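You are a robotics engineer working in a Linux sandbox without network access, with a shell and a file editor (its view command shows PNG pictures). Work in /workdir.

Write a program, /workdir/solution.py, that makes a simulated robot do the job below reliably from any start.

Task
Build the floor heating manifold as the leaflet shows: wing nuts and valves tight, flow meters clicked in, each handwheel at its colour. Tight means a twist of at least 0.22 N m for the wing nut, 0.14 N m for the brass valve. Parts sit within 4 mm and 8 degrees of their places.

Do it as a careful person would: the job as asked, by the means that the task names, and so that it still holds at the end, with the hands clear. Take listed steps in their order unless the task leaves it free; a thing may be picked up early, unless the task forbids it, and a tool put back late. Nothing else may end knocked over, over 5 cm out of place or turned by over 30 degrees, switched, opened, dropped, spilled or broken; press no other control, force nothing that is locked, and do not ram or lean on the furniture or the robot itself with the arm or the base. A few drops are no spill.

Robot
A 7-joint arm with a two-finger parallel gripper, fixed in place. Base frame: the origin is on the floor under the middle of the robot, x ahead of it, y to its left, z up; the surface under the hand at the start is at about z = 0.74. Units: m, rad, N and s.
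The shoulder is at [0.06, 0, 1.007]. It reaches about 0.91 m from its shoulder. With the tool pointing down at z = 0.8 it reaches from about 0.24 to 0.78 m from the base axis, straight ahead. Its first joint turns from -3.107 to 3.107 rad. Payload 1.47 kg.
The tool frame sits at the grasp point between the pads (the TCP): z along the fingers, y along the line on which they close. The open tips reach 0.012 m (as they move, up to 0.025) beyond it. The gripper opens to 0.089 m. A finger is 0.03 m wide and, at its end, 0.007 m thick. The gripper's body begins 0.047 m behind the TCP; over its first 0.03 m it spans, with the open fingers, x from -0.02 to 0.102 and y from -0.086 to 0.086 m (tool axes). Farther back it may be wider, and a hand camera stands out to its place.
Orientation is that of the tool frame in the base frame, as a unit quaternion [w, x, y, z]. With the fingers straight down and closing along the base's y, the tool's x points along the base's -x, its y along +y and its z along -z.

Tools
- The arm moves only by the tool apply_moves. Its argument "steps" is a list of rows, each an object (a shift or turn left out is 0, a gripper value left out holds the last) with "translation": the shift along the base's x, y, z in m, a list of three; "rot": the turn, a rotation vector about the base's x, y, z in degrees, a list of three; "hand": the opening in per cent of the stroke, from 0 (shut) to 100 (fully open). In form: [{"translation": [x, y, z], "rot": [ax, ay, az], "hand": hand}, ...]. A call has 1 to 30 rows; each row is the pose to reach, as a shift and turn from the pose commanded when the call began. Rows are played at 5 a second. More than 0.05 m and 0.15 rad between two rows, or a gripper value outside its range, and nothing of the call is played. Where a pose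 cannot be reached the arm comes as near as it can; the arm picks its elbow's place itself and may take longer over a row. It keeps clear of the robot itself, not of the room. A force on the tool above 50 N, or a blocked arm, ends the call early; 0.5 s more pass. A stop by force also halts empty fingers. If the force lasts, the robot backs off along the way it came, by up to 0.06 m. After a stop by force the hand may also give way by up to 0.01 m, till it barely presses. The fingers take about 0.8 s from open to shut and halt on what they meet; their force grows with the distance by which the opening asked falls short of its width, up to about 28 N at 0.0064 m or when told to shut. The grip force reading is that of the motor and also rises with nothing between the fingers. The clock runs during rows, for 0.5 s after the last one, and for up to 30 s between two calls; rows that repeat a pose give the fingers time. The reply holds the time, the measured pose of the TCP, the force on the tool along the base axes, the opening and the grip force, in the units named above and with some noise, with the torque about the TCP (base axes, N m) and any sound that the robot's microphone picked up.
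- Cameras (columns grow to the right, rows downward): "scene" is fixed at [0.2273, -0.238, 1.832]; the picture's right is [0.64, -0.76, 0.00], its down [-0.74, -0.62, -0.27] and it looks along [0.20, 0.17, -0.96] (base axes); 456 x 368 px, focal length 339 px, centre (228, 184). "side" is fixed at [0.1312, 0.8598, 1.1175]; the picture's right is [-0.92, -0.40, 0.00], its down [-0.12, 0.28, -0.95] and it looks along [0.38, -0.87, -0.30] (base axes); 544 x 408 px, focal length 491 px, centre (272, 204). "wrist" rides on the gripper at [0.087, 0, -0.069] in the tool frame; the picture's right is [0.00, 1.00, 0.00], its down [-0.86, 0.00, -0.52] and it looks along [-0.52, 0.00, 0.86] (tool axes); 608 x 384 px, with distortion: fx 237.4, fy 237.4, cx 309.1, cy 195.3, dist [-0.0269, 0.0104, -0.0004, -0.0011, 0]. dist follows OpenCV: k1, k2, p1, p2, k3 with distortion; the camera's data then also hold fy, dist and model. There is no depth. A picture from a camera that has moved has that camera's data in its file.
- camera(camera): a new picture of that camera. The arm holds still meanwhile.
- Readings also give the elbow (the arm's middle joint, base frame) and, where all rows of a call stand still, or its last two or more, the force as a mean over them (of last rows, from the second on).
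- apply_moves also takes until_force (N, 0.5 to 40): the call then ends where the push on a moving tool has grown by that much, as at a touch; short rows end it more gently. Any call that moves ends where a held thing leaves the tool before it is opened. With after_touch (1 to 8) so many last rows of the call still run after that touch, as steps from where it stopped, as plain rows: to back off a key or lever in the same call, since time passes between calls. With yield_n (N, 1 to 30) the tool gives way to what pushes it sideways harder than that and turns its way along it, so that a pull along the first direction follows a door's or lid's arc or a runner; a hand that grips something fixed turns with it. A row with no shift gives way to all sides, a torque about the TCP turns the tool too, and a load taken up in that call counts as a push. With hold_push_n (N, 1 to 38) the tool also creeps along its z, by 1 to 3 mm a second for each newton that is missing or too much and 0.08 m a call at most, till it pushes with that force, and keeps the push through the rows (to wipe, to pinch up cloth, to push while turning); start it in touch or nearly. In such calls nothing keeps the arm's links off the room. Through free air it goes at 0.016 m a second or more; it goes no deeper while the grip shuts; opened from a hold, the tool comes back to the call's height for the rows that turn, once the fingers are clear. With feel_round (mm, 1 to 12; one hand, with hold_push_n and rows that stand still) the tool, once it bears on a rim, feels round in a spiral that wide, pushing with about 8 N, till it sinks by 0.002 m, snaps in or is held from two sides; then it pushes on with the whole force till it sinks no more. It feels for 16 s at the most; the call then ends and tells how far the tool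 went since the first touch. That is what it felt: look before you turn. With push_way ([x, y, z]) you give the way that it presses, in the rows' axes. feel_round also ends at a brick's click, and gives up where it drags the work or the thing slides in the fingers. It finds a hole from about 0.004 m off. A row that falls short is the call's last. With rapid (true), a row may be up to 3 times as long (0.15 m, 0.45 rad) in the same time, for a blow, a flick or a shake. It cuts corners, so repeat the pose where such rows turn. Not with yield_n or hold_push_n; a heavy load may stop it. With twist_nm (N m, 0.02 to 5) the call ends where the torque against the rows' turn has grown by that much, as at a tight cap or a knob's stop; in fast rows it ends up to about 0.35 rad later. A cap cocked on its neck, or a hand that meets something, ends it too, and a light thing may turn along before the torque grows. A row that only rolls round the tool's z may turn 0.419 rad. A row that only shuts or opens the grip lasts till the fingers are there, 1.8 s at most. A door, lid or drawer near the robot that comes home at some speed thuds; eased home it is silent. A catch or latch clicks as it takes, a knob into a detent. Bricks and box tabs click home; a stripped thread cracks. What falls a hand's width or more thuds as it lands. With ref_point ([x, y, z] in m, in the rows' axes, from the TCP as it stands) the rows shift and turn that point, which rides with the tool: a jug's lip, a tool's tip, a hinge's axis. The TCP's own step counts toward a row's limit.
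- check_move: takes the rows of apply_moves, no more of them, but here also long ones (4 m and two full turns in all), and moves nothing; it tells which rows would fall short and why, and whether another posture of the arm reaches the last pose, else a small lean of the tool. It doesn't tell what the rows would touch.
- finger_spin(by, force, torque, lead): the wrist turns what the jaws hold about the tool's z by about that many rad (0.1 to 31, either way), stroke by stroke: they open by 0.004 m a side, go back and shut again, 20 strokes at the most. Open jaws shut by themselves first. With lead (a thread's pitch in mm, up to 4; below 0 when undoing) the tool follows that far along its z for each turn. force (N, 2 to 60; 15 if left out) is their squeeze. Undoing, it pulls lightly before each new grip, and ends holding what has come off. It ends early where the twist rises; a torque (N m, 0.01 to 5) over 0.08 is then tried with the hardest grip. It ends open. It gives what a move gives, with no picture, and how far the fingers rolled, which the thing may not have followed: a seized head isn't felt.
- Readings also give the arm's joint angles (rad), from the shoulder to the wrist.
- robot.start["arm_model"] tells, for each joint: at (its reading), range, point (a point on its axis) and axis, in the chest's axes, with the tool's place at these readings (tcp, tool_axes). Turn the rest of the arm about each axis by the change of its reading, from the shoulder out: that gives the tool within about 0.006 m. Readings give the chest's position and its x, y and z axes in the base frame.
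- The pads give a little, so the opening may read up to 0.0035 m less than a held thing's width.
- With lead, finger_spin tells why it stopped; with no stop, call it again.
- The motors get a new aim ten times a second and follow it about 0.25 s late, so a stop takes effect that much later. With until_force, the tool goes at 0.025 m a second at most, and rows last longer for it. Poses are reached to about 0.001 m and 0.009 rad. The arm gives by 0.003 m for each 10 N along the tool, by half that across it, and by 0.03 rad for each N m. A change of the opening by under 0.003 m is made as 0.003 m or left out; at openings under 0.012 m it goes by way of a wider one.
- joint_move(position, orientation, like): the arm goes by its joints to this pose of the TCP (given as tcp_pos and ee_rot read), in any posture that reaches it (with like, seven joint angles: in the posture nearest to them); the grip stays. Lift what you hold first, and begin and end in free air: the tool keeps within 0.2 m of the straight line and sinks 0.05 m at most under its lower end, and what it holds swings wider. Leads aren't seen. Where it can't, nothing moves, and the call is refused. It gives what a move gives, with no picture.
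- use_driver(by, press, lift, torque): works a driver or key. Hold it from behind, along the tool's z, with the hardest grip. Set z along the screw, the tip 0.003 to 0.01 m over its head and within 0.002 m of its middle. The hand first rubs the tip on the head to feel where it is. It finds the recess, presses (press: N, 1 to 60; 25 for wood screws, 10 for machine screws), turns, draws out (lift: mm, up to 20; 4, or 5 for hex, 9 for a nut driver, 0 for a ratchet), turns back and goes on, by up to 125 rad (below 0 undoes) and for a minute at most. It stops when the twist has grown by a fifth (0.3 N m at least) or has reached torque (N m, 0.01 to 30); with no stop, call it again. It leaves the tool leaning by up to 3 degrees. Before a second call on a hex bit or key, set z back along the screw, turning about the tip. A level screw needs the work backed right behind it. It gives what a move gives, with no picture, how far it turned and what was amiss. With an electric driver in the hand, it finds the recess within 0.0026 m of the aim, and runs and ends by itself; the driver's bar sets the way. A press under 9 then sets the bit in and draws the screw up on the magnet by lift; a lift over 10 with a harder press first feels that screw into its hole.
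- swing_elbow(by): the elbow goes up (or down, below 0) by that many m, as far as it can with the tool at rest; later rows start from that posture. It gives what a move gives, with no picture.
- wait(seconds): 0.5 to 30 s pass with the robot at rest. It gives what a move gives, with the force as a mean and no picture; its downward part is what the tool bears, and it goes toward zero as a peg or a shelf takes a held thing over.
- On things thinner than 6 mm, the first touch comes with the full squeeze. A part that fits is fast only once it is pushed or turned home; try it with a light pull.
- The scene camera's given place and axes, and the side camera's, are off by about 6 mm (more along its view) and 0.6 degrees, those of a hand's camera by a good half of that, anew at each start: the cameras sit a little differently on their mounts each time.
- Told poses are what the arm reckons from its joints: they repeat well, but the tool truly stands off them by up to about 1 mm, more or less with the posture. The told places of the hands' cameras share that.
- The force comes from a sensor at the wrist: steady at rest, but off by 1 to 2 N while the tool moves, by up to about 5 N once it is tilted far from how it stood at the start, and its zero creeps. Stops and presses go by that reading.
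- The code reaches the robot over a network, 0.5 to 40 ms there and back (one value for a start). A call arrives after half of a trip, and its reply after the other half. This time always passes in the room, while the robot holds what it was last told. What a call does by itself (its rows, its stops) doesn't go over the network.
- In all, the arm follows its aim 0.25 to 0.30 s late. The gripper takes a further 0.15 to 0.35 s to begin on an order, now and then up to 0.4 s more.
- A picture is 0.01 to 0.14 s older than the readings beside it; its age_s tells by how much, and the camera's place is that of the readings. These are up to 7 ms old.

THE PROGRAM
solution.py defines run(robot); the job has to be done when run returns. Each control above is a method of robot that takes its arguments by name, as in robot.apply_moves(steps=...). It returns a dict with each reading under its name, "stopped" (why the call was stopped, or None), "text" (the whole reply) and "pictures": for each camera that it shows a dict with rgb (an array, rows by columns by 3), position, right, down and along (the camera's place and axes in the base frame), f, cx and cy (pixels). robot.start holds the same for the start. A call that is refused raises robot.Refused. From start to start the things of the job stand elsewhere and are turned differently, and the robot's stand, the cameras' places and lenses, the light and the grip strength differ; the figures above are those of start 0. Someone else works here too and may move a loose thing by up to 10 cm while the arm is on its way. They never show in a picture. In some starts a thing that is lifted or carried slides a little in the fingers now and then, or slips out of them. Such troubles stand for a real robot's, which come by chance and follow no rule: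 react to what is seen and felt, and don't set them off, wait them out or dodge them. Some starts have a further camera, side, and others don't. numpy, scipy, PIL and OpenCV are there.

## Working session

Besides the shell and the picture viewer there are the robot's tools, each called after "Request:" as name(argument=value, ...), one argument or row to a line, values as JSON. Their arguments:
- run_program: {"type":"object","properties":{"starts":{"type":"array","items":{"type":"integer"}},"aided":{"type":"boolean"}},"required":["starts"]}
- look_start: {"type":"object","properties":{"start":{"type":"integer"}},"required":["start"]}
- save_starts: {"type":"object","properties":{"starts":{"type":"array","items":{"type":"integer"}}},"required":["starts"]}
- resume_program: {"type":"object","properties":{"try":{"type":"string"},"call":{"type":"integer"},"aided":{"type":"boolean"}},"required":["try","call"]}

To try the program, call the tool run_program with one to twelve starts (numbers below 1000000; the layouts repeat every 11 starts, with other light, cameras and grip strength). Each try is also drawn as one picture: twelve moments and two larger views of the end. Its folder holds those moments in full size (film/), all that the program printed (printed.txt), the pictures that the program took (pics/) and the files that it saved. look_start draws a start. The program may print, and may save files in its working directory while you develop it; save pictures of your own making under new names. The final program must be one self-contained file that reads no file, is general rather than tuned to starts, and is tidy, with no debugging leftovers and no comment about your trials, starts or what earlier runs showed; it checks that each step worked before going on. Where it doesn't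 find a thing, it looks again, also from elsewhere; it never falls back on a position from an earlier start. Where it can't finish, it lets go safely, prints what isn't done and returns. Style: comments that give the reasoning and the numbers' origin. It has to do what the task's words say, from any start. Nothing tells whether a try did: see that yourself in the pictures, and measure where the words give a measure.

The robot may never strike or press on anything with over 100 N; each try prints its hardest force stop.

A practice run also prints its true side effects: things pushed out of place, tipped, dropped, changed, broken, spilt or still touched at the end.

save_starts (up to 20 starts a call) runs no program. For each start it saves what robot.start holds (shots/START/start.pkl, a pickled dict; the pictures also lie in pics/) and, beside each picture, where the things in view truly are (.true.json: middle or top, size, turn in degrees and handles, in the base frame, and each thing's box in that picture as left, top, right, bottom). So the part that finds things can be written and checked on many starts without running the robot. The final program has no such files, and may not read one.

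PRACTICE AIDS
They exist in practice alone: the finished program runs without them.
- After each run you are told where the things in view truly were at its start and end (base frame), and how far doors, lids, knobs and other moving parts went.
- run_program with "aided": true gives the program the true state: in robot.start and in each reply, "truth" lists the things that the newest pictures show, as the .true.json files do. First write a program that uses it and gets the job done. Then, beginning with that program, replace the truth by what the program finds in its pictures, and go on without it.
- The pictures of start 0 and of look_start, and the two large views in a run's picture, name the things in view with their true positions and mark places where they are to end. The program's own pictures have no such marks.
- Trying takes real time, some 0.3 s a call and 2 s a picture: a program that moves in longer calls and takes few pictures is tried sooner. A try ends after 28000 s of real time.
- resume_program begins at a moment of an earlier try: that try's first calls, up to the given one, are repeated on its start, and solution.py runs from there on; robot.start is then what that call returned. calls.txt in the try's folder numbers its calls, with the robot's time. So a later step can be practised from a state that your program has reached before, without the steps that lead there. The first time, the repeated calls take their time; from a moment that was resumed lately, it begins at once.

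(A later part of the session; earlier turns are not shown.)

```bash
cd /workdir && cat src/a_core.py src/f_arm.py src/h_plan.py
```

```text
"""Builds the floor heating manifold: two bars, two straps with wing nuts, four flow meters, four valves, four wheels.

The hand camera is calibrated on the board's labels, and each part is found by matching its shape to the pictures.
A part that lies or is hemmed in is first stood on a free spot; then it is taken from above and built in by touch.
Each step is checked by the grip's width, a picture, a force or a sound. If it failed, the bench is looked at anew.
"""
from collections import namedtuple
from functools import cached_property, lru_cache
from itertools import chain, islice, permutations, product

import cv2
import numpy as np
from numpy.linalg import norm
from scipy.ndimage import map_coordinates
from scipy.optimize import least_squares
from scipy.spatial import ConvexHull, cKDTree
from scipy.spatial.distance import cdist
from scipy.spatial.transform import Rotation

MM, DEG = 0.001, np.pi / 180
X, Y, Z = np.eye(3)


class Trouble(Exception):
    """A step did not work; the caller looks again and retries."""


class Hopeless(Exception):
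    """The job cannot go on."""


# ---------------------------------------------------------------- geometry

def turn(vector):
    """The rotation matrix of a rotation vector."""
    return cv2.Rodrigues(np.asarray(vector, float))[0]


def turn_vector(R):
    return Rotation.from_matrix(R).as_rotvec()


def unit(v):
    return v / norm(v)


def heading(v):
    return np.arctan2(v[1], v[0])


def wrap(angle, period=2 * np.pi):
    return (angle + period / 2) % period - period / 2


class Pose:
    """A rigid frame: axes R (as columns) and origin p."""

    def __init__(self, R=np.eye(3), p=(0, 0, 0)):
        self.R, self.p = np.array(R, float), np.array(p, float)

    def __matmul__(self, other):
        return Pose(self.R @ other.R, self(other.p))

    def __call__(self, points):
        return np.asarray(points) @ self.R.T + self.p

    def inv(self):
        return Pose(self.R.T, -self.p @ self.R)

    def shifted(self, by):
        return Pose(self.R, self.p + by)

    def turned(self, vector, about=None):
        about, R = self.p if about is None else about, turn(vector)
        return Pose(R @ self.R, about + R @ (self.p - about))

    def back(self, distance):
        """This tool pose, drawn back along its fingers."""
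        return self.shifted(-distance * self.R[:, 2])


def tool_axes(azimuth, tilt=0.0):
    """Fingers down, the hand camera looking toward the azimuth; a tilt above 0 points the fingers that way too."""
    return turn(Z * azimuth) @ turn(-Y * tilt) @ np.diag([-1.0, 1, -1])


def tool_pose(reply):
    w, x, y, z = reply["ee_rot"]
    return Pose(Rotation.from_quat([x, y, z, w]).as_matrix(), reply["tcp_pos"])


class Kinematics:
    """The arm's model from robot.start, to know reach and posture before a move is asked for."""

    def __init__(self, start):
        model = start["arm_model"]
        chest = Pose(np.array(start["chest axes"]).T, start["chest position"])
        self.at = np.array(model["at"])
        self.low, self.high = np.array(model["range"]).T
        self.low[0], self.high[0] = -1.85, 1.85  # from 1.9 rad on, the robot blocks the arm as too near its body
        self.points = chest(model["point"])
        self.axes = np.array([chest.R @ unit(np.array(a)) for a in model["axis"]])
        self.tool = chest @ Pose(np.array(model["tool_axes"]).T, model["tcp"])
        self.cross = np.array([np.cross(np.eye(3), a) for a in self.axes])

    def forward(self, q):
        """The tool's pose, and a point and the direction of each joint's axis."""
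        d = (q - self.at)[:, None, None]
        turns = np.eye(3) + np.sin(d) * self.cross + (1 - np.cos(d)) * (self.cross @ self.cross)
        R, t, points, axes = np.eye(3), np.zeros(3), np.empty((7, 3)), np.empty((7, 3))
        for i in range(7):
            points[i], axes[i] = R @ self.points[i] + t, R @ self.axes[i]
            R = R @ turns[i]
            t = points[i] - R @ self.points[i]
        return Pose(R, t) @ self.tool, points, axes

    def solve(self, pose, near=None):
        """Joint angles with the elbow up (third joint near 0) or as in the given posture; None if out of reach."""
        q = np.array([heading(pose.p - self.points[0]), 0.2, 0, 1.8, 0, 1.4, 0]) if near is None else near
        elbow = q[2]
        for _ in range(40):
            tool, points, axes = self.forward(q)
            miss = np.r_[pose.p - tool.p, 0.3 * turn_vector(pose.R @ tool.R.T), 0.01 * (elbow - q[2])]
            J = np.vstack([np.cross(axes, tool.p - points).T, 0.3 * axes.T, 0.01 * np.eye(7)[2]])
            step = np.linalg.solve(J.T @ J + 1e-4 * np.eye(7), J.T @ miss)
            q = q + step * min(1, 0.5 / np.abs(step).max())
            q[6] = wrap(q[6])
            q[:6] = np.clip(q[:6], self.low[:6] + 0.05, self.high[:6] - 0.05)
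            if np.abs(step).max() < 1e-3:
                break
        return q if norm(miss[:6]) < 1.5 * MM and self.low[6] + 0.03 < q[6] < self.high[6] - 0.03 else None


# ---------------------------------------------------------------- the arm

STROKE = 0.089


class Arm:
    """The robot's controls, and what its last reply told."""

    def __init__(self, robot):
        self.robot, self.kinematics = robot, Kinematics(robot.start)
        self.read(robot.start)

    def read(self, reply):
        self.pose, self.joints = tool_pose(reply), np.array(reply["joint angles"])
        self.opening, self.stopped, self.text = reply["opening"], bool(reply["stopped"]), reply["text"]
        self.force, self.torque = np.array(reply["contact_force"]), np.array(reply["wrist_torque"])

    def step(self, shift=0 * Z, spin=0 * Z, pace=30 * MM, **guards):
        """A straight move in rows of at most pace, the last one twice to come to rest. Tells whether it was stopped."""
        rolls = norm(shift) < MM and norm(np.cross(spin, self.pose.R[:, 2])) < 0.02 * norm(spin)
        count = int(np.ceil(max(1, norm(shift) / pace, norm(spin) / (0.4 if rolls else 0.14))))
        for done in range(0, count, 29):
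            parts = np.arange(1, min(29, count - done) + 1) / count
            rows = [{"translation": (shift * k).tolist(), "rot": (spin * k / DEG).tolist()} for k in parts]
            self.read(self.robot.apply_moves(steps=rows + rows[-1:], **guards))
            if self.stopped:
                break
        return self.stopped

    def reach(self, target, within=3 * MM, **options):
        """Goes straight to the pose. The joints move in jerks of about 1 mm, so it may take another pass or two."""
        for _ in range(3):
            shift, spin = target.p - self.pose.p, turn_vector(target.R @ self.pose.R.T)
            if norm(shift) < within and norm(spin) < 0.012:
                return
            if self.step(shift, spin, **options):
                raise Trouble("the hand was stopped on its way")
        if norm(target.p - self.pose.p) > within + 1.5 * MM:
            raise Trouble("the arm falls short")

    def swing(self, path):
        """Follows a path of joint angles: in one go, or by rows where the robot finds no way of its own."""
        poses = [self.kinematics.forward(q)[0] for q in path]
        x, y, z, w = Rotation.from_matrix(poses[-1].R).as_quat()
        try:
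            self.read(self.robot.joint_move(position=poses[-1].p.tolist(), orientation=[w, x, y, z],
                                            like=path[-1].tolist()))
        except self.robot.Refused:
            for pose in poses[2::2]:
                self.reach(pose, 10 * MM)
        if self.stopped:
            raise Trouble("the hand was stopped on its way")

    def raise_elbow(self):
        """In straight moves the arm picks its elbow's place itself, and may get near the limit of its first joint."""
        if abs(self.joints[2]) > 0.15:
            self.read(self.robot.swing_elbow(by=0.1))

    def fingers(self, opening):
        self.read(self.robot.apply_moves(steps=[{"hand": 100 * min(1.0, opening / STROKE)}, {}]))


class Obstacles:
    """The table's top and points on the surfaces of things, to measure clearances against."""

    def __init__(self, table, things=(), points=np.zeros((0, 3))):
        self.table, self.points = table, np.vstack([points] + [t.pose(t.shape.skin) for t in things])

    def distances(self, shape, pose, most):
        local = pose.inv()(self.points)
        near = ((local > shape.corners.min(0) - most) & (local < shape.corners.max(0) + most)).all(1)
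        distances = np.full(len(local), most)
        distances[near] = shape.distance(local[near])
        return distances

    def around(self, shape, pose, within):
        return Obstacles(self.table, points=self.points[self.distances(shape, pose, within) < within])

    def gap(self, shape, pose, most=30 * MM):
        """The room between the shape at this pose and the things."""
        return self.distances(shape, pose, most).min(initial=most)

    def height(self, shape, pose):
        return pose(shape.corners)[:, 2].min() - self.table

    def arm_gap(self, joints):
        """The room round forearm and wrist, taken as 60 mm thick about the line through their joints."""
        line = np.vstack([np.linspace(joints[3], joints[5], 8), np.linspace(joints[5], joints[6], 3)])
        return cdist(line, self.points[::10]).min(initial=line[:, 2].min() - self.table) - 60 * MM


def hand(opening):
    return hand_shape(round(opening / MM))


# ---------------------------------------------------------------- planning grasps

# A pinch: the point between the pads and the direction in which they close, in the part's frame; the width there,
# and how far the fingertips may pass that point (mm); whether the part can be built in by it.
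Pinch = namedtuple("Pinch", "middle closing width depths builds")


def round_about(height, width, depths, builds, angles=range(0, 180, 15)):
    return [Pinch(Z * height, turn(Z * a * DEG) @ X, width, depths, builds) for a in angles]


ANY_DEPTH = (9, 7, 5, 3.5)
PINCHES = {
    # A bar that has rolled is taken by whichever flats, port or corners then face sideways.
    "bar": [Pinch(Z * 7, Y, 34, (10, 7, 4, 1), True), Pinch(Z * -7, Y, 34, (4, 1), False),
            *(Pinch(X * x + Y * 7 + Z * 4.25, Z, 42.5, (7, 4), False) for x in (-25, 25)),
            *(Pinch(X * x - Y * 7 + Z * 4.25, Z, 42.5, (7, 4), False) for x in (-25, 25)),
            Pinch(0 * Z, unit(Y + Z), 46, (5, 3.5), False)],
    # A strap on its edge is taken by its faces, one on its back with the fingertips down on the table.
    "strap": [*(Pinch(Z * 2.5 + Y * y, X, 22, (6,), y == 0) for y in (0, -25, 25, -50, 50)),
              *(Pinch(Z * 2.5 + X * x, Z, 5, (4, 2), False) for x in (-7, 7)),
              *(Pinch(Z * 2.5 + Y * y, X, 22, (0, -1.5), False) for y in (-25, 25))],
    "nut": [Pinch(Z * 5.5, Y, 16, (3.5,), True), Pinch(Z * 15.5, X, 42, (8.2, 5), False),
            Pinch(Z * 10.5, Z, 21, ANY_DEPTH, False)],
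    # Held by its glass, a meter bears with its collar on the fingertips and cannot slip under the push.
    "meter": [*round_about(34, 15.5, (6,), True), *round_about(20.5, 25, ANY_DEPTH, False),
              Pinch(Z * 28.5, Z, 57, ANY_DEPTH, False)],
    "valve": [*round_about(14.5, 23.4, (5, 3.5), True, (30, 90, 150)),
              *round_about(14.5, 27, ANY_DEPTH, False, (0, 60, 120)), Pinch(Z * 19, Z, 38, ANY_DEPTH, False)],
    # Only a pinch near its foot leaves the fingers room to tip over a wheel that stands on its head.
    "wheel": [*round_about(13, 30, ANY_DEPTH, True), *round_about(6, 30, ANY_DEPTH, False, (0, 45, 90, 135)),
              Pinch(Z * 11, Z, 22, ANY_DEPTH, False)],
}
# How far a part may lean when it is let go: a third of the angle at which it would topple from its foot.
LEAN = {"meter": 6, "valve": 9, "nut": 18, "wheel": 15, "strap": 0, "bar": 0}
HOVER = 55 * MM

Grasp = namedtuple("Grasp", "tool width opening")  # the tool's pose in the part's frame
Plan = namedtuple("Plan", "cost thing grasp purpose")  # the purpose is to build, to stand or to lay the part


class Planner:
    """Chooses the next part and grasp: into its seat at once, or to a free spot where a better grasp can follow.

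    A lying part is taken from the side and stood up; one that is hemmed in or far off is first laid nearer."""

    def __init__(self, bench):
        self.bench, self.kinematics = bench, bench.kinematics
        self.obstacles = None  # the surroundings of the part in question

    def strain(self, tool):
        """What it costs that a pose is near the arm's limits: infinite where it is out of reach."""
        q = self.kinematics.solve(tool)
        if q is None:
            return np.inf
        # Arm swung far round, elbow stretched or folded, forearm twisted, wrist straight or bent back, hand wound up.
        excess = [abs(q[0]) - 1.55, 0.8 - q[3], q[3] - 2.9, abs(q[4]) - 1.8, 0.3 - q[5], abs(q[6]) - 2.7]
        return 4 * np.maximum(0, excess).sum()

    def options(self, thing):
        """Each way to point the fingers at each pinch whose pads would be about level: its cost and its purpose.

        Each further regrasp costs 10, more than any awkwardness."""
        kind, failed = family(thing.kind), self.bench.failed(thing)
        for pinch, sign in product(PINCHES[kind], (1, -1)):
            y = sign * thing.pose.R @ pinch.closing
            z = unit(y * y[2] - Z + 1e-9 * X)
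            level = abs(y[2]) < np.sin((48 if kind == "bar" else 33) * DEG)
            for tilt in np.arange(-50, 51, 5) * DEG if level else ():
                R = turn(y * tilt) @ np.array([np.cross(y, z), y, z]).T
                slant = np.arccos(np.clip(-R[:, 2] @ thing.pose.R[:, 2], -1, 1))
                cost = abs(tilt) + 4 * abs(y[2]) + abs(wrap(heading(-R[:, 0]) - self.bench.inward(thing.middle))) / 8
                cost += norm(pinch.middle[:2]) / 25 + 2 * sum(norm(turn_vector(R @ F.T)) < 0.3 for F in failed)
                if pinch.builds and slant < (50 if kind in ("bar", "strap") else 2.6) * DEG:
                    yield cost, thing, "build", pinch, R
                if len(pinch.depths) > 1 or thing.upright:
                    if slant < 92 * DEG and max(pinch.depths) > 0:
                        yield cost + 10, thing, "stand", pinch, R
                    if not thing.upright:
                        yield cost + 20, thing, "lay", pinch, R

    def best(self, things, seat):
        """The cheapest plan for one of these parts, or None."""
        surroundings, best = {thing: self.bench.obstacles(thing) for thing in things}, None
        for cost, thing, purpose, pinch, R in sorted(chain(*map(self.options, things)), key=lambda option: option[0]):
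            if best and cost > best.cost - 0.3:
                break
            self.obstacles = surroundings[thing]
            grasps = list(islice(self.grasps(thing, pinch, R, purpose), 4))
            if grasps:
                extra, grasp, attitude = min(grasps, key=lambda g: g[0])
                tool = thing.pose @ grasp.tool
                cost += extra + sum(map(self.strain, (tool, tool.back(HOVER), tool.shifted(Z * 25 * MM))))
                if cost < (best.cost if best else np.inf) and self.fits(tool, grasp.width, 0):
                    goal = self.spot_for(thing, grasp, attitude) if attitude else self.seat_for(thing, grasp, seat)
                    best = Plan(cost, thing, grasp, purpose) if goal else best
        return best

    def grasps(self, thing, pinch, R, purpose):
        """The places of the pinch on the pads, and the openings, with which the hand fits in; the surest first."""
        middle, width, near = thing.pose(pinch.middle * MM), pinch.width * MM, None
        places = [(abs(shift) / 8 + (max(pinch.depths) - depth) / (1 if thing.kind == "nut" else 5), shift, depth)
                  for shift, depth in product((0,) if purpose == "build" else (0, -3, 3, -6, 6, -9, 9), pinch.depths)]
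        for cost, shift, depth in sorted(places):
            tool = Pose(R, middle - R @ (shift * MM, 0, fingertip(width) - depth * MM))
            floor, held = self.obstacles.height(hand(width), tool), thing.pose.inv() @ tool
            # A lying nut may have rolled on its hub till a wing touches the table: there the tips have to brush it.
            brushes = (thing.kind == "nut" and depth > 8 or thing.kind == "strap" and depth <= 0) and floor > -0.5 * MM
            if floor < 1.2 * MM and not brushes:
                continue
            lean, attitude = (0, None) if purpose == "build" else self.set_down(thing, held, width, purpose)
            if lean is None:
                continue
            if near is None:
                if self.kinematics.solve(tool) is None:
                    return
                near, itself = self.obstacles.around(hand(width + 10 * MM), tool, 20 * MM), Obstacles(0, [thing])
            for play in 7 * MM, 4.5 * MM, 3 * MM:
                opened = hand(width + 2 * play)
                gap = min(near.gap(opened, tool, 5 * MM), near.height(opened, tool) + 2 * MM)
                if gap > (2.5 * MM if play > 3 * MM else 1.2 * MM):
                    gap = min(gap, near.gap(hand(width), tool, 5 * MM),
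                              self.obstacles.gap(opened, tool.back(25 * MM), 5 * MM))
                    if gap > 1.2 * MM and itself.gap(hand(width + 3 * MM), tool, MM) > 0.4 * MM:
                        cost += 5 * lean + max(0, 2 - floor / MM) * (not brushes)
                        cost += 4 * MM / gap + 4 * MM / min(play, 5 * MM) - 1.6  # 0 with 5 mm of both
                        yield cost, Grasp(held, width, width + 2 * play), attitude
                    break

    def set_down(self, thing, held, width, purpose):
        """The part's lean and its attitude on the table, such that the hand stays above the table; or None."""
        if purpose == "lay" and family(thing.kind) == "bar":
            # It is rolled toward upright as far as the hand can lean; 35 degrees take it over to its next rest.
            # Beyond 105 degrees it would have to climb over its outlets, so it goes the other way round.
            roll = wrap(np.arctan2(*thing.pose.R[2, 1:]) + 75 * DEG) - 75 * DEG
            choices = [(left, lying(np.sign(roll) * left / DEG)) for left in np.arange(0, abs(roll) - 35 * DEG, 0.1)]
        elif purpose == "lay" and thing.kind == "strap":
            # From its edge it is tipped past the 45 degrees at which it falls flat; from its back, end over end.
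            up = thing.pose.R[2]
            pivots, most = ([X, -X], 70 * DEG) if up[2] < -0.7 else ([unit(np.cross(up, Z))], 43 * DEG)
            choices = [(left, turn(pivot * left)) for left in np.arange(0, most, 0.05) for pivot in pivots]
        elif purpose == "lay":
            axis, closing = thing.pose.R[:, 2], (thing.pose @ held).R[:, 1]
            pivots = [unit(np.cross(Z, axis))] if abs(axis[2]) < 0.95 else [closing, -closing]  # it may be upside down
            polar = np.arccos(np.clip(axis[2], -1, 1))
            choices = [(0, turn(pivot * (np.arccos(rest[2, 2]) - polar)) @ thing.pose.R) for pivot in pivots
                       for rest, _ in RESTS[family(thing.kind)] if rest[2, 2] < 0.9 and not thing.upright]
        else:
            pivot = unit(np.cross(Z, held.R[:, 2]) + 1e-9 * X)
            choices = ((lean, turn(pivot * lean)) for lean in np.arange(0, LEAN[family(thing.kind)] + 1, 3) * DEG)
        for lean, R in choices:
            attitude = Pose(R, -Z * (thing.shape.corners @ R[2]).min())
            if all(Obstacles(0).height(hand(width + play), attitude @ held) > 1.2 * MM for play in (0, 12 * MM)):
                return lean, attitude
        return None, None

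    def fits(self, tool, opening, margin):
        """Whether arm and hand can stand at this pose."""
        joints = self.kinematics.solve(tool)
        return (joints is not None and self.obstacles.arm_gap(self.kinematics.forward(joints)[1]) > 15 * MM
                and self.obstacles.gap(hand(opening), tool) > margin)

    def seat_for(self, thing, grasp, seat):
        """The seat, turned as the part's symmetry allows. What is to be screwed starts with the wrist wound back."""
        kind = family(thing.kind)
        goals = [seat.turned(Z * a * DEG) for a in range(0, 360, {"bar": 360, "strap": 180}.get(kind, 20))]
        wanted = self.bench.inward(seat.p) + (120 * DEG if kind in ("nut", "valve") else 0)
        for goal in sorted(goals, key=lambda g: abs(wrap(heading(-(g @ grasp.tool).R[:, 0]) - wanted))):
            tool = goal @ grasp.tool
            strain = self.strain(tool) + self.strain(tool.shifted(Z * HOVER))
            if strain < 2.5 and self.fits(tool, grasp.width + 8 * MM, 0.5 * MM):
                return goal
        return None

    def spot_for(self, thing, grasp, attitude):
        """A pose on the bare table: at an easy reach, with room round it, and not where it could roll off the edge."""
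        bench, shoulder, spots = self.bench, self.kinematics.points[0], self.bench.places
        taken = np.vstack([self.obstacles.points[::5]] + [place for place, _ in bench.failures])
        free = cKDTree(taken[:, :2]).query(spots[:, :2])[0] - thing.shape.radius
        least = -0.6 * thing.shape.radius if thing.is_long else 15 * MM  # a long thing needs less than its circle
        reach, swing = norm((spots - shoulder)[:, :2], axis=1), np.abs(heading((spots - shoulder).T))
        worth = np.minimum(free, 0.06) + 0.8 * np.minimum(bench.margins, 0.07)
        worth -= 0.3 * np.abs(reach - 0.53) + 0.08 * np.maximum(0, swing - 1.1)
        chosen = []
        for k in np.argsort(-worth):
            if len(chosen) < 12 and free[k] > least and all(norm(spots[k] - spot) > 45 * MM for spot in chosen):
                chosen.append(spots[k])
        # The yaw is that of the camera, for a lying part in the grasp that is to stand it up.
        # With the camera looking across the arm, the wrist stays high even where the hand lies low.
        lies = attitude.R[2, 2] < 0.5 and not thing.is_long
        camera = attitude.R[:, 2] if lies else (attitude @ grasp.tool).R[:, 0]
        yaws = np.array([90, -90, 60, -60, 120, -120, 30, -30, 0]) * DEG
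        for most, spot, yaw in chain(product((0.05, 0.7), chosen, yaws[:6]), product([0.7], chosen, yaws[6:])):
            goal = Pose(turn(Z * (bench.inward(spot) + yaw - heading(-camera))), spot) @ attitude
            tools = [goal @ grasp.tool, (goal @ grasp.tool).back(HOVER).shifted(Z * 0.03)]
            tools += [Pose(tool_axes(bench.inward(spot) + yaw, 20 * DEG), spot + Z * 25 * MM)] * int(lies)
            if (self.obstacles.gap(thing.shape, goal) > 12 * MM
                    and all(self.strain(tool) < most and self.fits(tool, grasp.opening, 10 * MM) for tool in tools)):
                return goal
        return None

    def resting_place(self, purposes):
        """Where and how the held part can be put down, by the first of these purposes that its grasp allows."""
        bench, thing = self.bench, self.bench.held
        self.obstacles = bench.obstacles()
        attitudes = [self.set_down(thing, bench.grasp.tool, bench.grasp.width, purpose)[1] for purpose in purposes]
        R = bench.arm.pose.R @ bench.grasp.tool.R.T
        as_it_is = Pose(R, -Z * (thing.shape.corners @ R[2]).min())
        for attitude in filter(None, attitudes + [as_it_is]):
            goal = self.spot_for(thing, bench.grasp, attitude)
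            if goal:
                return goal
        return None

    def shove(self, things):
        """Where no grasp fits: a sweep of the shut fingers that brings a part out. The part, the start and the shift.

        The tips sweep just over the table, or over the board or the rack where the part lies against one of them."""
        options = []
        for thing, angle in product(things, np.arange(0, 360, 15) * DEG):
            obstacles, way = self.bench.obstacles(thing), turn(Z * angle) @ X
            rooms = [obstacles.gap(thing.shape, thing.pose.shifted(way * d * MM), 25 * MM) for d in (0, 10, 25, 40)]
            stays_on_table = norm((self.bench.places - thing.middle - way * 0.04)[:, :2], axis=1).min() < 25 * MM
            if min(rooms) > min(rooms[0], 0) - 1.5 * MM and stays_on_table:
                nearer = np.cos(angle - self.bench.inward(thing.middle))
                options.append((rooms[-1] + rooms[1] + 5 * MM * nearer, thing, way))
        for _, thing, way in sorted(options, key=lambda option: -option[0]):
            self.obstacles, itself = self.bench.obstacles(thing), Obstacles(0, [thing])
            outward = turn(Z * self.bench.inward(thing.middle)) @ Y
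            for height, tilt, side in product((2, 13.5, 17.5), (0, 12, 24, 36), (90, -90)):
                R = turn(outward * tilt * DEG) @ tool_axes(heading(way) + side * DEG)
                through = Pose(R, thing.middle).back(fingertip(0))
                through = through.shifted(Z * (height * MM - self.obstacles.height(hand(0), through)))
                run_ups = (through.shifted(-way * d * MM) for d in range(10, 200, 2))
                start = next(tool for tool in run_ups if itself.gap(hand(0), tool) > 3 * MM)
                tools = [start.back(HOVER), start.back(15 * MM)]
                tools += [start.shifted(way * d * MM) for d in (0, 15, 30, 45)]
                if (itself.gap(hand(0), through) < -2.5 * MM and all(self.fits(tool, 0, 1.5 * MM) for tool in tools)
                        and all(norm(turn_vector(R @ F.T)) > 0.3 for F in self.bench.failed(thing))):
                    return thing, start, way * 45 * MM
        return None
```

```bash
cd /workdir && cat src/g_bench.py src/c_shapes.py
```

```text
# ---------------------------------------------------------------- the bench

# The hand camera in the tool's frame, as the robot's data give it; it looks straight down at a tilt of -31 degrees.
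CAMERA = Pose(np.array([[0, 1, 0], [-0.856, 0, -0.517], [-0.517, 0, 0.856]]).T, (0.087, 0, -0.069))
PARTS = {"rack": 1, "red bar": 1, "blue bar": 1, "strap": 2, **{f"{name} wheel": 1 for name in WHEEL_COLOURS},
         "meter": 4, "valve": 4, "nut": 2}
# The least score that counts as a find: plain bright shapes match better than glass and gleaming metal do.
LEAST = {"rack": 0.8, "bar": 0.58, "strap": 0.8, "wheel": 0.72, "meter": 0.52, "valve": 0.46, "nut": 0.55}
# A part that has fallen may lie on the bars, 68 mm up; these also in or on the saddles, or with lips hanging down.
PERCHES = {"bar": (32, 45, 68), "strap": (59, 68)}
# From 0.36 m up the camera sees 0.9 x 0.4 m, so these places round the board cover the bench with a wide overlap.
SURVEY = [(-0.33, 0, 0), (0, -0.12, 0), (0.3, -0.12, 0), (0.36, 0.05, 0), (0.15, 0.12, 0)]


class Bench:
    """What stands on the table, as the hand camera has seen it, and safe ways through it."""

    def __init__(self, arm):
        self.arm, self.kinematics = arm, arm.kinematics
        self.table, self.mount, self.table_colour = 0.74, Pose(), None
        self.board, self.colours = None, None  # its pose, and the colour that the label at each station calls for
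        self.places, self.margins = None, None  # spots on the table, and how far each is from its edge
        self.things, self.held, self.grasp = [], None, None
        self.failures = []  # where a part was and how the hand stood in each try that went wrong

    def others(self, thing):
        return [t for t in self.things if t is not thing]

    def neighbours(self, things):
        """The other loose parts within a hand's width of these."""
        return [t for t in self.things if t.loose and t.kind != "rack" and t not in things
                and any(norm(t.middle - other.middle) < t.shape.radius + 60 * MM for other in things)]

    def obstacles(self, but=None):
        return Obstacles(self.table, self.others(but or self.held))

    def inward(self, point):
        return heading(self.kinematics.points[0] - point)

    # ------------------------------------------------------------ moving

    def room(self, obstacles, joints):
        """The clearance of arm, hand and load from the things, and the height of hand and load over the table."""
        tool, points, _ = self.kinematics.forward(joints)
        solids = [(hand(self.arm.opening), tool)]
        if self.held:
            solids.append((self.held.shape, tool @ self.grasp.tool.inv()))
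        return (min(obstacles.arm_gap(points), *(obstacles.gap(*solid) for solid in solids)),
                min(obstacles.height(*solid) for solid in solids))

    def raised(self, pose, height):
        """The pose lifted to this height, and drawn in if it is out of reach there; with its joint angles."""
        postures = [self.arm.joints, None] if pose is self.arm.pose else [None]
        if pose is self.arm.pose and pose.p[2] > self.table + height:
            return pose, self.arm.joints
        inward = turn(Z * self.inward(pose.p)) @ X
        for draw, posture in product(range(0, 200, 25), postures):
            lifted = pose.shifted(Z * max(0, self.table + height - pose.p[2]) + inward * draw * MM)
            joints = self.kinematics.solve(lifted, posture)
            if joints is not None:
                return lifted, joints
        return None, None

    def travel(self, target):
        """Goes up, over and down to the pose, on the lowest way that clears everything.

        75 mm over the table also clears loose parts that have been moved since they were seen."""
        obstacles = self.obstacles()
        for height in 0.11, 0.14, 0.17, 0.2, 0.24, 0.29, 0.35:
            (leave, first), (arrive, last) = self.raised(self.arm.pose, height), self.raised(target, height)
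            if leave and arrive:
                path = np.linspace(first, last, 3 + 2 * int(np.abs(last - first).max() / 0.2))
                if all(gap > 22 * MM and over > 75 * MM for gap, over in (self.room(obstacles, q) for q in path)):
                    self.arm.reach(leave)
                    self.arm.swing(path)
                    return self.arm.reach(target, pace=15 * MM)
        raise Trouble("there is no clear way")

    # ------------------------------------------------------------ looking

    def look(self):
        picture = self.arm.robot.camera(camera="wrist")["pictures"]["wrist"]
        view = View(picture, self.mount, self.arm.pose, self.arm.opening)
        if self.held:
            self.held.pose = self.arm.pose @ self.grasp.tool.inv()
        return view if self.table_colour is None else read_picture(view, self.table_colour)

    def gaze(self, point, sides, count=None):
        """Views of the point from the first count of these sides that the arm can take.

        A side is the camera's azimuth (0: looking at the robot), the hand's tilt and the distance."""
        views, obstacles = [], self.obstacles()
        for azimuth, tilt, distance in sides:
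            R = tool_axes(self.inward(point) + azimuth * DEG, tilt * DEG)
            pose = Pose(R, point - R @ CAMERA(Z * distance))
            joints = self.kinematics.solve(pose)
            if len(views) != count and joints is not None and min(self.room(obstacles, joints)) > 25 * MM:
                try:
                    self.travel(pose)
                    views.append(self.look())
                except Trouble:
                    pass
        return views

    def survey(self, azimuth=0):
        sides = [(azimuth, -31, 0.36), (azimuth, -20, 0.33), (0, -31, 0.36), (180 - 30, 0, 0.36)]
        return [view for place in SURVEY for view in self.gaze(self.board(place), sides, 1)]

    def find_board(self):
        wrist, scene = (View(self.arm.robot.start["pictures"][camera], Pose()) for camera in ("wrist", "scene"))
        board = spot_board(wrist, self.table) or spot_board(scene, self.table)
        for distance, azimuth in product((0.5, 0.65), (40, 0, 80, -40, -80)):
            if board is None:
                # From 0.45 m the fingers stay above the leaflet, wherever that stands.
                for view in self.gaze(turn(Z * azimuth * DEG) @ X * distance + Z * self.table, [(0, -20, 0.45)]):
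                    board = spot_board(view, self.table)
        if board is None:
            raise Hopeless("the board is not in sight")
        return board

    def measure_board(self):
        """Measures the board and the camera's mount. Returns the close views of the board and those of the bench."""
        sides = [(0, -31, 0.3), (0, 0, 0.24), (-70, -5, 0.22), (-135, -20, 0.26), (70, -5, 0.22), (135, -20, 0.26)]
        for aside in 0, 25, -25:
            close = self.gaze(self.board((0, -0.02, BOARD_TOP * MM)), np.add(sides, (aside, 0, 0)))
            wide = self.survey(aside)
            fitted = min(len(close), len(wide)) > 2 and calibrate(close + wide[1::3], self.board)
            if fitted:
                self.board, self.mount = fitted
                return close, wide
        raise Hopeless("the board cannot be measured")

    def take_stock(self):
        """Finds and measures the board, reads its colour labels and finds all parts."""
        self.board = self.find_board()
        for view in self.gaze(self.board.p, [(0, -31, 0.36)]):
            self.board = spot_board(view, self.table) or self.board
        # Until the leaflet has been seen, the hand keeps out of the whole space behind the board.
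        self.things = [Thing("board", self.board, False)]
        self.things += [Thing("leaflet", self.board @ Pose(p=(x, 0.19, 0)), False) for x in (-0.2, 0.2)]
        close, wide = self.measure_board()
        self.table, self.things[0].pose = self.board.p[2], self.board
        beside = self.board(np.array(list(product(np.r_[-500:-190:10, 190:500:10], range(-150, 150, 10), [0]))) * MM)
        colours = []
        for view in wide:
            view.camera = view.told @ self.mount
            colours.append(view.sample(log_colour(view.rgb), beside[None])[0][view.shows(beside)])
        self.table_colour = np.median(np.vstack(colours), 0)[:2]
        for view in close + wide:
            read_picture(view, self.table_colour)
        self.colours = self.read_labels(close)
        self.things[1:] = Search(wide, self.board, self.things[:1]).leaflet() or self.things[1:]
        self.update(wide)
        if self.missing():
            self.update(wide + self.survey(60))
        self.places, self.margins = Search(wide, self.board, self.things).table_top()

    def read_labels(self, views):
        """The colour of the label before each station."""
        patches = np.array([[(x + d, y, BOARD_TOP) for d in range(-16, 17, 2)] for x, y, *_ in LABELS[2:]]) * MM
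        likeness = {name: sum(view.sample(view.looks[colour], self.board(patches)).mean(1) for view in views)
                    for name, colour in WHEEL_COLOURS.items()}
        return max(permutations(likeness), key=lambda names: sum(likeness[name][i] for i, name in enumerate(names)))

    def missing(self):
        counts = {kind: count - sum(t.kind == kind for t in self.things) for kind, count in PARTS.items()}
        return {kind: count for kind, count in counts.items() if count}

    def forget(self, things):
        self.things[:] = [t for t in self.things if t not in things]

    def update(self, views):
        """Forgets the loose things that these views do not show in their places, and finds those that are missing."""
        search = Search(views, self.board, self.things)
        for thing in [t for t in self.things if t.loose]:
            solid = [t for t in self.others(thing) if t.kind != "rack" or not search.in_rack(thing)]
            score, seen = self.locate(thing, search.best_views(thing), solid, on_table(1.5 * MM, 0.03))
            if seen > 0.7 and score < 0.6 * LEAST[family(thing.kind)]:
                self.forget([thing])
        for kind, count in self.missing().items():
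            found = search.find(kind, count, LEAST[family(kind)])
            self.things += sorted(found, key=lambda t: 0.05 * len(self.failed(t)) - t.score)[:count]

    def find_perched(self, kind, views):
        """Looks for a part that has fallen on top of what is built. Its steel and brass mislead, so this comes last."""
        found, built = [], self.obstacles()
        for level in PERCHES.get(family(kind), (68,)):
            found += Search(views, self.board, self.things, level * MM).find(kind, 1, LEAST[family(kind)])
        found = [t for t in found if built.gap(t.shape, t.pose) < 4 * MM and not self.failed(t)]
        self.things += sorted(found, key=lambda t: -t.score)[:1]

    def failed(self, thing):
        """The hand's attitudes in the tries that went wrong at this thing's place."""
        return [R for place, R in self.failures if norm(place - thing.middle) < 15 * MM]

    def search(self, kind, near):
        """Looks for a part: round the place where it was last, then over the whole bench, then from other sides."""
        sides = [(0, -31, 0.3), (70, -10, 0.28), (-70, -10, 0.28), (150, 0, 0.3), (-150, 0, 0.3), (150, 15, 0.36)]
        self.arm.fingers(STROKE)
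        views = self.gaze(np.r_[near[:2], self.table], sides, 3)
        for azimuth in None, 0, 60, -60:
            if azimuth is not None:
                views += self.survey(azimuth)
            self.update(views)
            if azimuth is not None and kind in self.missing():
                self.find_perched(kind, views)
            if kind not in self.missing():
                return

    def locate(self, thing, views, others, freedom):
        """Measures a part near its known place. Strap and bars match fairly well even when moved along their length."""
        if thing.is_long:
            fit(thing, views, others, freedom)
            scan(thing, views, others, thing.length, 0.1)
        fit(thing, views, others, freedom, tries=90)
        return fit(thing, views, others, 0.4 * freedom, tries=90)

    def confirm(self, thing):
        """Measures a part from where the hand stands. Tells whether it is there."""
        view, others = self.look(), [t for t in self.others(thing) if t.kind != "rack"]
        angle = min(0.15, 3 * MM / thing.shape.radius)
        if thing.upright:
            angle = {"valve": 0.3, "meter": 0, "wheel": 0}.get(family(thing.kind), angle)
        freedom, rolls = on_table(3 * MM, angle), thing.kind == "nut" and not thing.upright
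        if rolls:
            freedom = np.vstack([freedom, np.r_[0.2 * thing.pose.R[:, 2], 0, 0, 0]])
        score, seen = self.locate(thing, [view], others, freedom)
        if rolls:
            axis = thing.pose.R[:, 2]
            wings = unit(np.cross(Z, axis))
            thing.pose = Pose(np.array([wings, np.cross(axis, wings), axis]).T, thing.pose.p)
        if family(thing.kind) == "wheel" and abs(thing.pose.R[2, 2]) > 0.9:
            # A wheel that has fallen may stand on its head. Its bore then shows, a tenth as bright as its face.
            face = thing.middle + np.array([[(x, y, 11) for x in range(-9, 10)] for y in range(-9, 10)]) * MM
            light = cv2.blur(view.sample(view.rgb, face).max(2), (3, 3))
            if (light[5:14, 5:14].min() < 0.4 * np.median(light)) == thing.upright:
                thing.pose = thing.pose.turned(X * np.pi, thing.middle)
        # The fingers shade the part, so it scores less than in the open; bare table scores about 0.
        return score > 0.7 * LEAST[family(thing.kind)] * min(1, seen / 0.6)

    def hold_as(self, seen):
        self.held.pose, self.grasp = seen.pose, self.grasp._replace(tool=seen.pose.inv() @ self.arm.pose)
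        return True

    def grasp_is_off(self):
        """Whether the part was moved along the pads between the last look and the grip; the grasp is then set right."""
        view, held, way = self.look(), self.held, unit(np.cross(self.arm.pose.R[:, 1], Z))
        seen, others = Thing(held.kind, held.pose), [t for t in self.others(held) if t.kind != "rack"]
        gain = scan(seen, [view], others, way, np.ptp(held.pose(held.shape.corners) @ way) / 2 + 12 * MM)
        return gain > 0.12 and norm(seen.middle - held.middle) > 9 * MM and self.hold_as(seen)

    def load_has_slid(self):
        """Whether the held part has clearly slid or turned between the pads; the grasp is then set right.

        A part that has not moved is matched to 2 mm across the line of sight and to 5 degrees, and gains little.
        Strap and bars are too featureless along their length for this, and are never turned over anyway."""
        if self.held.is_long:
            return False
        view, held, axis = self.look(), self.held, self.arm.pose.R[:, 1]
        seen, ray = Thing(held.kind, held.pose), unit(held.middle - view.camera.p)
        freedom = np.array([np.r_[0, 0, 0, np.cross(axis, ray) * 2 * MM], np.r_[0, 0, 0, ray * MM],
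                            np.r_[axis * min(0.08, 5 * MM / held.shape.radius), 0, 0, 0]])
        before, _, after = (fit(seen, [view], [], size * freedom, tries=90)[0] for size in (0, 1.5, 0.4))
        slide, tilt = norm(np.cross(seen.middle - held.middle, ray)), norm(turn_vector(seen.pose.R @ held.pose.R.T))
        return after > before + 0.16 and (slide > 2 * MM or tilt > 5 * DEG) and self.hold_as(seen)

    def drift(self, thing, view):
        """How far a fixed thing seems to have moved, which is what the arm's reckoning is off in this posture."""
        seen = Thing(thing.kind, thing.pose)
        for size in 1, 0.4:
            score, share = fit(seen, [view], self.others(thing), size * on_table(1.2 * MM, 0), tries=90)
        return (seen.pose.p - thing.pose.p) * (score > 0.6 and share > 0.4)


# ---------------------------------------------------------------- shapes (mm)

TABLE, WOOD, STEEL, GLASS, PAPER, BRASS, RED, BLUE, YELLOW, GREEN, ORANGE, PURPLE = range(12)
WHEEL_COLOURS = {"yellow": YELLOW, "green": GREEN, "orange": ORANGE, "purple": PURPLE}


def box(x, y, z):
    return np.array([(a, b, c) for a in x for b in y for c in z], float)


def rod(diameter, ends, axis=2, at=(0, 0), sides=20):
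    """The corners of a round or six-sided piece along one of the axes."""
    angles = np.arange(sides) * 2 * np.pi / sides
    ring = np.c_[np.cos(angles), np.sin(angles)] * diameter / 2 + at
    return np.array([np.insert(point, axis, end) for point in ring for end in ends])


class Shape:
    """Convex pieces, each of one material, with points on their faces and edges for pictures and clearances."""

    def __init__(self, pieces, spacing):
        self.spacing = spacing * MM
        hulls = [ConvexHull(corners * MM) for corners, _ in pieces]
        planes = [np.unique(hull.equations.round(6) + 0.0, axis=0) for hull in hulls]
        self.planes, self.first = np.vstack(planes), np.cumsum([0] + [len(p) for p in planes[:-1]])
        self.corners = np.vstack([hull.points for hull in hulls])
        self.middle = (self.corners.min(0) + self.corners.max(0)) / 2
        self.radius = norm(self.corners - self.middle, axis=1).max()
        self.hulls, self.materials = hulls, [material for _, material in pieces]

    @cached_property
    def faces(self):
        """Evenly spread points of the outer surface: points, normals, materials."""
        rows = []
        for hull, material in zip(self.hulls, self.materials):
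            a, b, c = hull.points[hull.simplices].transpose(1, 0, 2)
            area = np.cumsum(norm(np.cross(b - a, c - a), axis=1)) / 2 / self.spacing ** 2
            n = np.arange(int(area[-1])) + 0.5
            i, along = np.searchsorted(area, n), np.sqrt(n * 0.7548777 % 1)[:, None]
            across = (n * 0.5698403 % 1)[:, None]  # steps of the plastic number leave no clumps or gaps
            points = a[i] + along * (b[i] - a[i] + across * (c[i] - b[i]))
            rows.append(np.c_[points, hull.equations[i, :3], np.full(len(n), material)])
        rows = np.vstack(rows)
        rows = rows[self.distance(rows[:, :3] + 0.3 * MM * rows[:, 3:6]) > 0]
        return rows[:, :3], rows[:, 3:6], rows[:, 6].astype(int)

    @cached_property
    def edges(self):
        """Points on the pieces' edges: points, tangents, both faces' normals, lengths, materials."""
        rows = []
        for hull, material in zip(self.hulls, self.materials):
            for i, k in np.ndindex(hull.neighbors.shape):
                one, other = hull.equations[[i, hull.neighbors[i, k]], :3]
                if i < hull.neighbors[i, k] and one @ other < 0.9999:
                    a, b = hull.points[np.delete(hull.simplices[i], k)]
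                    length = norm(b - a)
                    n = int(np.ceil(length / self.spacing))
                    rows += [np.r_[a + (b - a) * (j + 0.5) / n, unit(b - a), one, other, length / n, material]
                             for j in range(n)]
        rows = np.array(rows)
        return rows[:, :3], rows[:, 3:6], rows[:, 6:9], rows[:, 9:12], rows[:, 12], rows[:, 13].astype(int)

    @cached_property
    def skin(self):
        return np.vstack([self.faces[0], self.edges[0]])

    def distance(self, points):
        """How far each point lies outside, below 0 inside; near corners it errs on the safe side."""
        return np.maximum.reduceat(points @ self.planes[:, :3].T + self.planes[:, 3], self.first, 1).min(1)

    def hides(self, eye, points):
        """Whether the shape lies between the eye and each point."""
        rays = points - eye
        slope = (rays @ self.planes[:, :3].T).astype(np.float32)
        t = -(self.planes @ np.r_[eye, 1]).astype(np.float32) / np.where(slope == 0, 1e-12, slope)
        enter = np.maximum.reduceat(np.where(slope < 0, t, 0), self.first, 1)
        leave = np.minimum.reduceat(np.where(slope < 0, 9, t), self.first, 1)
        return (enter < np.minimum(leave - 1e-4, 1 - 0.4 * MM / norm(rays, axis=1)[:, None])).any(1)


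def bar_shape(band):
    """Origin in the tube's middle; the inlet is at -x and the outlets point to -y, as when it is built in."""
    cuts = (-138, -108, -95, 95, 108, 138)
    pieces = [(box(cuts[i:i + 2], (-17, 17), (-17, 17)), band if i % 2 else STEEL) for i in range(5)]
    pieces += [(rod(45, ends, 0, sides=6), BRASS) for ends in ((-152, -138), (138, 152))]
    pieces += [(rod(24, (-168, -152), 0), BRASS)]
    pieces += [(rod(24, (17, 25.5), 2, (x, 0)), STEEL) for x in STATIONS]
    pieces += [(rod(14, (-33, -17), 1, (x, 0), 12), BRASS) for x in STATIONS]
    return Shape(pieces, 4)


def board_shape():
    pieces = [(box((-175, 175), (-115, 95), (0, BOARD_TOP)), WOOD)]
    for x in STUDS:
        pieces += [(box((x - 11, x + 11), (-79, 79), (BOARD_TOP, 34)), STEEL)]
        pieces += [(rod(8, (34, STUD_TOP), 2, (x, 0)), STEEL)]
        pieces += [(box((x - 11, x + 11), (y - 3, y + 3), (34, 44)), STEEL) for y in (-75, -29, 29, 75)]
    return Shape(pieces, 6)


def nut_shape():
    wing = ((7, 3), (12, 3), (21, 12), (20.5, 19), (18, 21), (11, 19.5), (7, 11))
    wings = [np.array([(side * x, y, z) for x, z in wing for y in (-1.5, 1.5)]) for side in (-1, 1)]
    return Shape([(corners, STEEL) for corners in [rod(16, (0, 11))] + wings], 1.6)


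def leaflet_shape():
    """A card that stands like a tent; origin in the middle of its front edge."""
    return Shape([(np.array([(x, y, z) for x in (-212, 212) for y, z in ((-3, 0), (150, 286), (303, 0))]), PAPER)], 12)


# The round parts have their origin in the middle of their foot, and z up along their axis.
SHAPES = {
    "meter": Shape([(rod(15, (0, 7)), BRASS), (rod(22, (7, 14)), BRASS), (rod(25, (14, 27)), RED),
                    (rod(15.5, (27, 57)), GLASS)], 2),
    "valve": Shape([(rod(15, (0, 7)), BRASS), (rod(27, (7, 22), sides=6), BRASS), (rod(17, (22, 26)), BRASS),
                    (rod(7.5, (26, 38), sides=12), STEEL)], 1.6),
    "nut": nut_shape(),
    "strap": Shape([(box((-11, 11), (-74, 74), (0, 5)), STEEL)]
                   + [(box((-11, 11), ends, (-9, 0)), STEEL) for ends in ((-74, -71), (71, 74))], 3),
    "red bar": bar_shape(RED),
    "blue bar": bar_shape(BLUE),
    "rack": Shape([(box((-105, 105), (-52, 52), (0, 16)), WOOD)], 5),
    "board": board_shape(),
    "leaflet": leaflet_shape(),
    **{f"{name} wheel": Shape([(rod(30, (0, 22)), colour)], 2) for name, colour in WHEEL_COLOURS.items()},
}


def fingertip(opening):
    """How far the tips reach beyond the TCP: the fingers swing on 55 mm links, so 12 mm when open and 25 mm shut."""
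    return -0.030 + np.sqrt(0.055 ** 2 - (opening / 2 - 0.009) ** 2)


@lru_cache(maxsize=None)
def hand_shape(opening_mm, whole=True):
    """The hand in the tool's frame, a little larger than it is; if not whole, what its own camera sees of it."""
    tip, half = fingertip(opening_mm * MM) / MM, opening_mm / 2
    # Pad, its mount, inner and outer link: half their width, and their outline, out from the pad and back from the tip.
    knuckle = [(53 - half / 5, behind + half / 3) for behind in (57, 66)]
    finger = ((15, [(0, 0), (7, 0), (0, 44), (8, 44)]), (9.5, [(5, 14), (14, 14), (5, 40), (14, 40)]),
              (16, [(0, 36), (14, 34), (19, 43), (22, 70), (0, 70)]),
              (9, [(14, 37), (34, 52), *knuckle, (0, 104), (0, 60)]))
    pieces = [np.array([(x, side * (half + out), tip - behind) for out, behind in outline for x in (-width, width)])
              for width, outline in finger for side in (-1, 1)]
    pieces += [np.vstack([box((-21, 29), (-51, 51), [-46]), box((-39, 39), (-51, 51), [-150])])]
    if whole:
        camera = ((35, -148), (35, -133), (73, -80), (103, -59), (115, -86))
        pieces += [box((-56, -20), (-19, 19), (-122, -81)), box((-50, 50), (-50, 50), (-230, -150)),
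                   np.array([(x, y, z) for x, z in camera for y in (-17, 17)])]
    return Shape([(corners, TABLE) for corners in pieces], 10)


class Thing:
    """Something on the table: its kind, its pose, and whether it is still to be built in."""

    def __init__(self, kind, pose, loose=True):
        self.kind, self.shape, self.pose, self.loose = kind, SHAPES[kind], pose, loose
        self.score = 0.0  # how well it matched the pictures when it was found

    @property
    def middle(self):
        return self.pose(self.shape.middle)

    @property
    def length(self):
        """The direction in which it is longest."""
        return self.pose.R[:, np.argmax(np.ptp(self.shape.corners, axis=0))]

    @property
    def is_long(self):
        return self.shape.radius > 50 * MM

    @property
    def upright(self):
        return self.pose.R[2, 2] > np.cos(20 * DEG)
```

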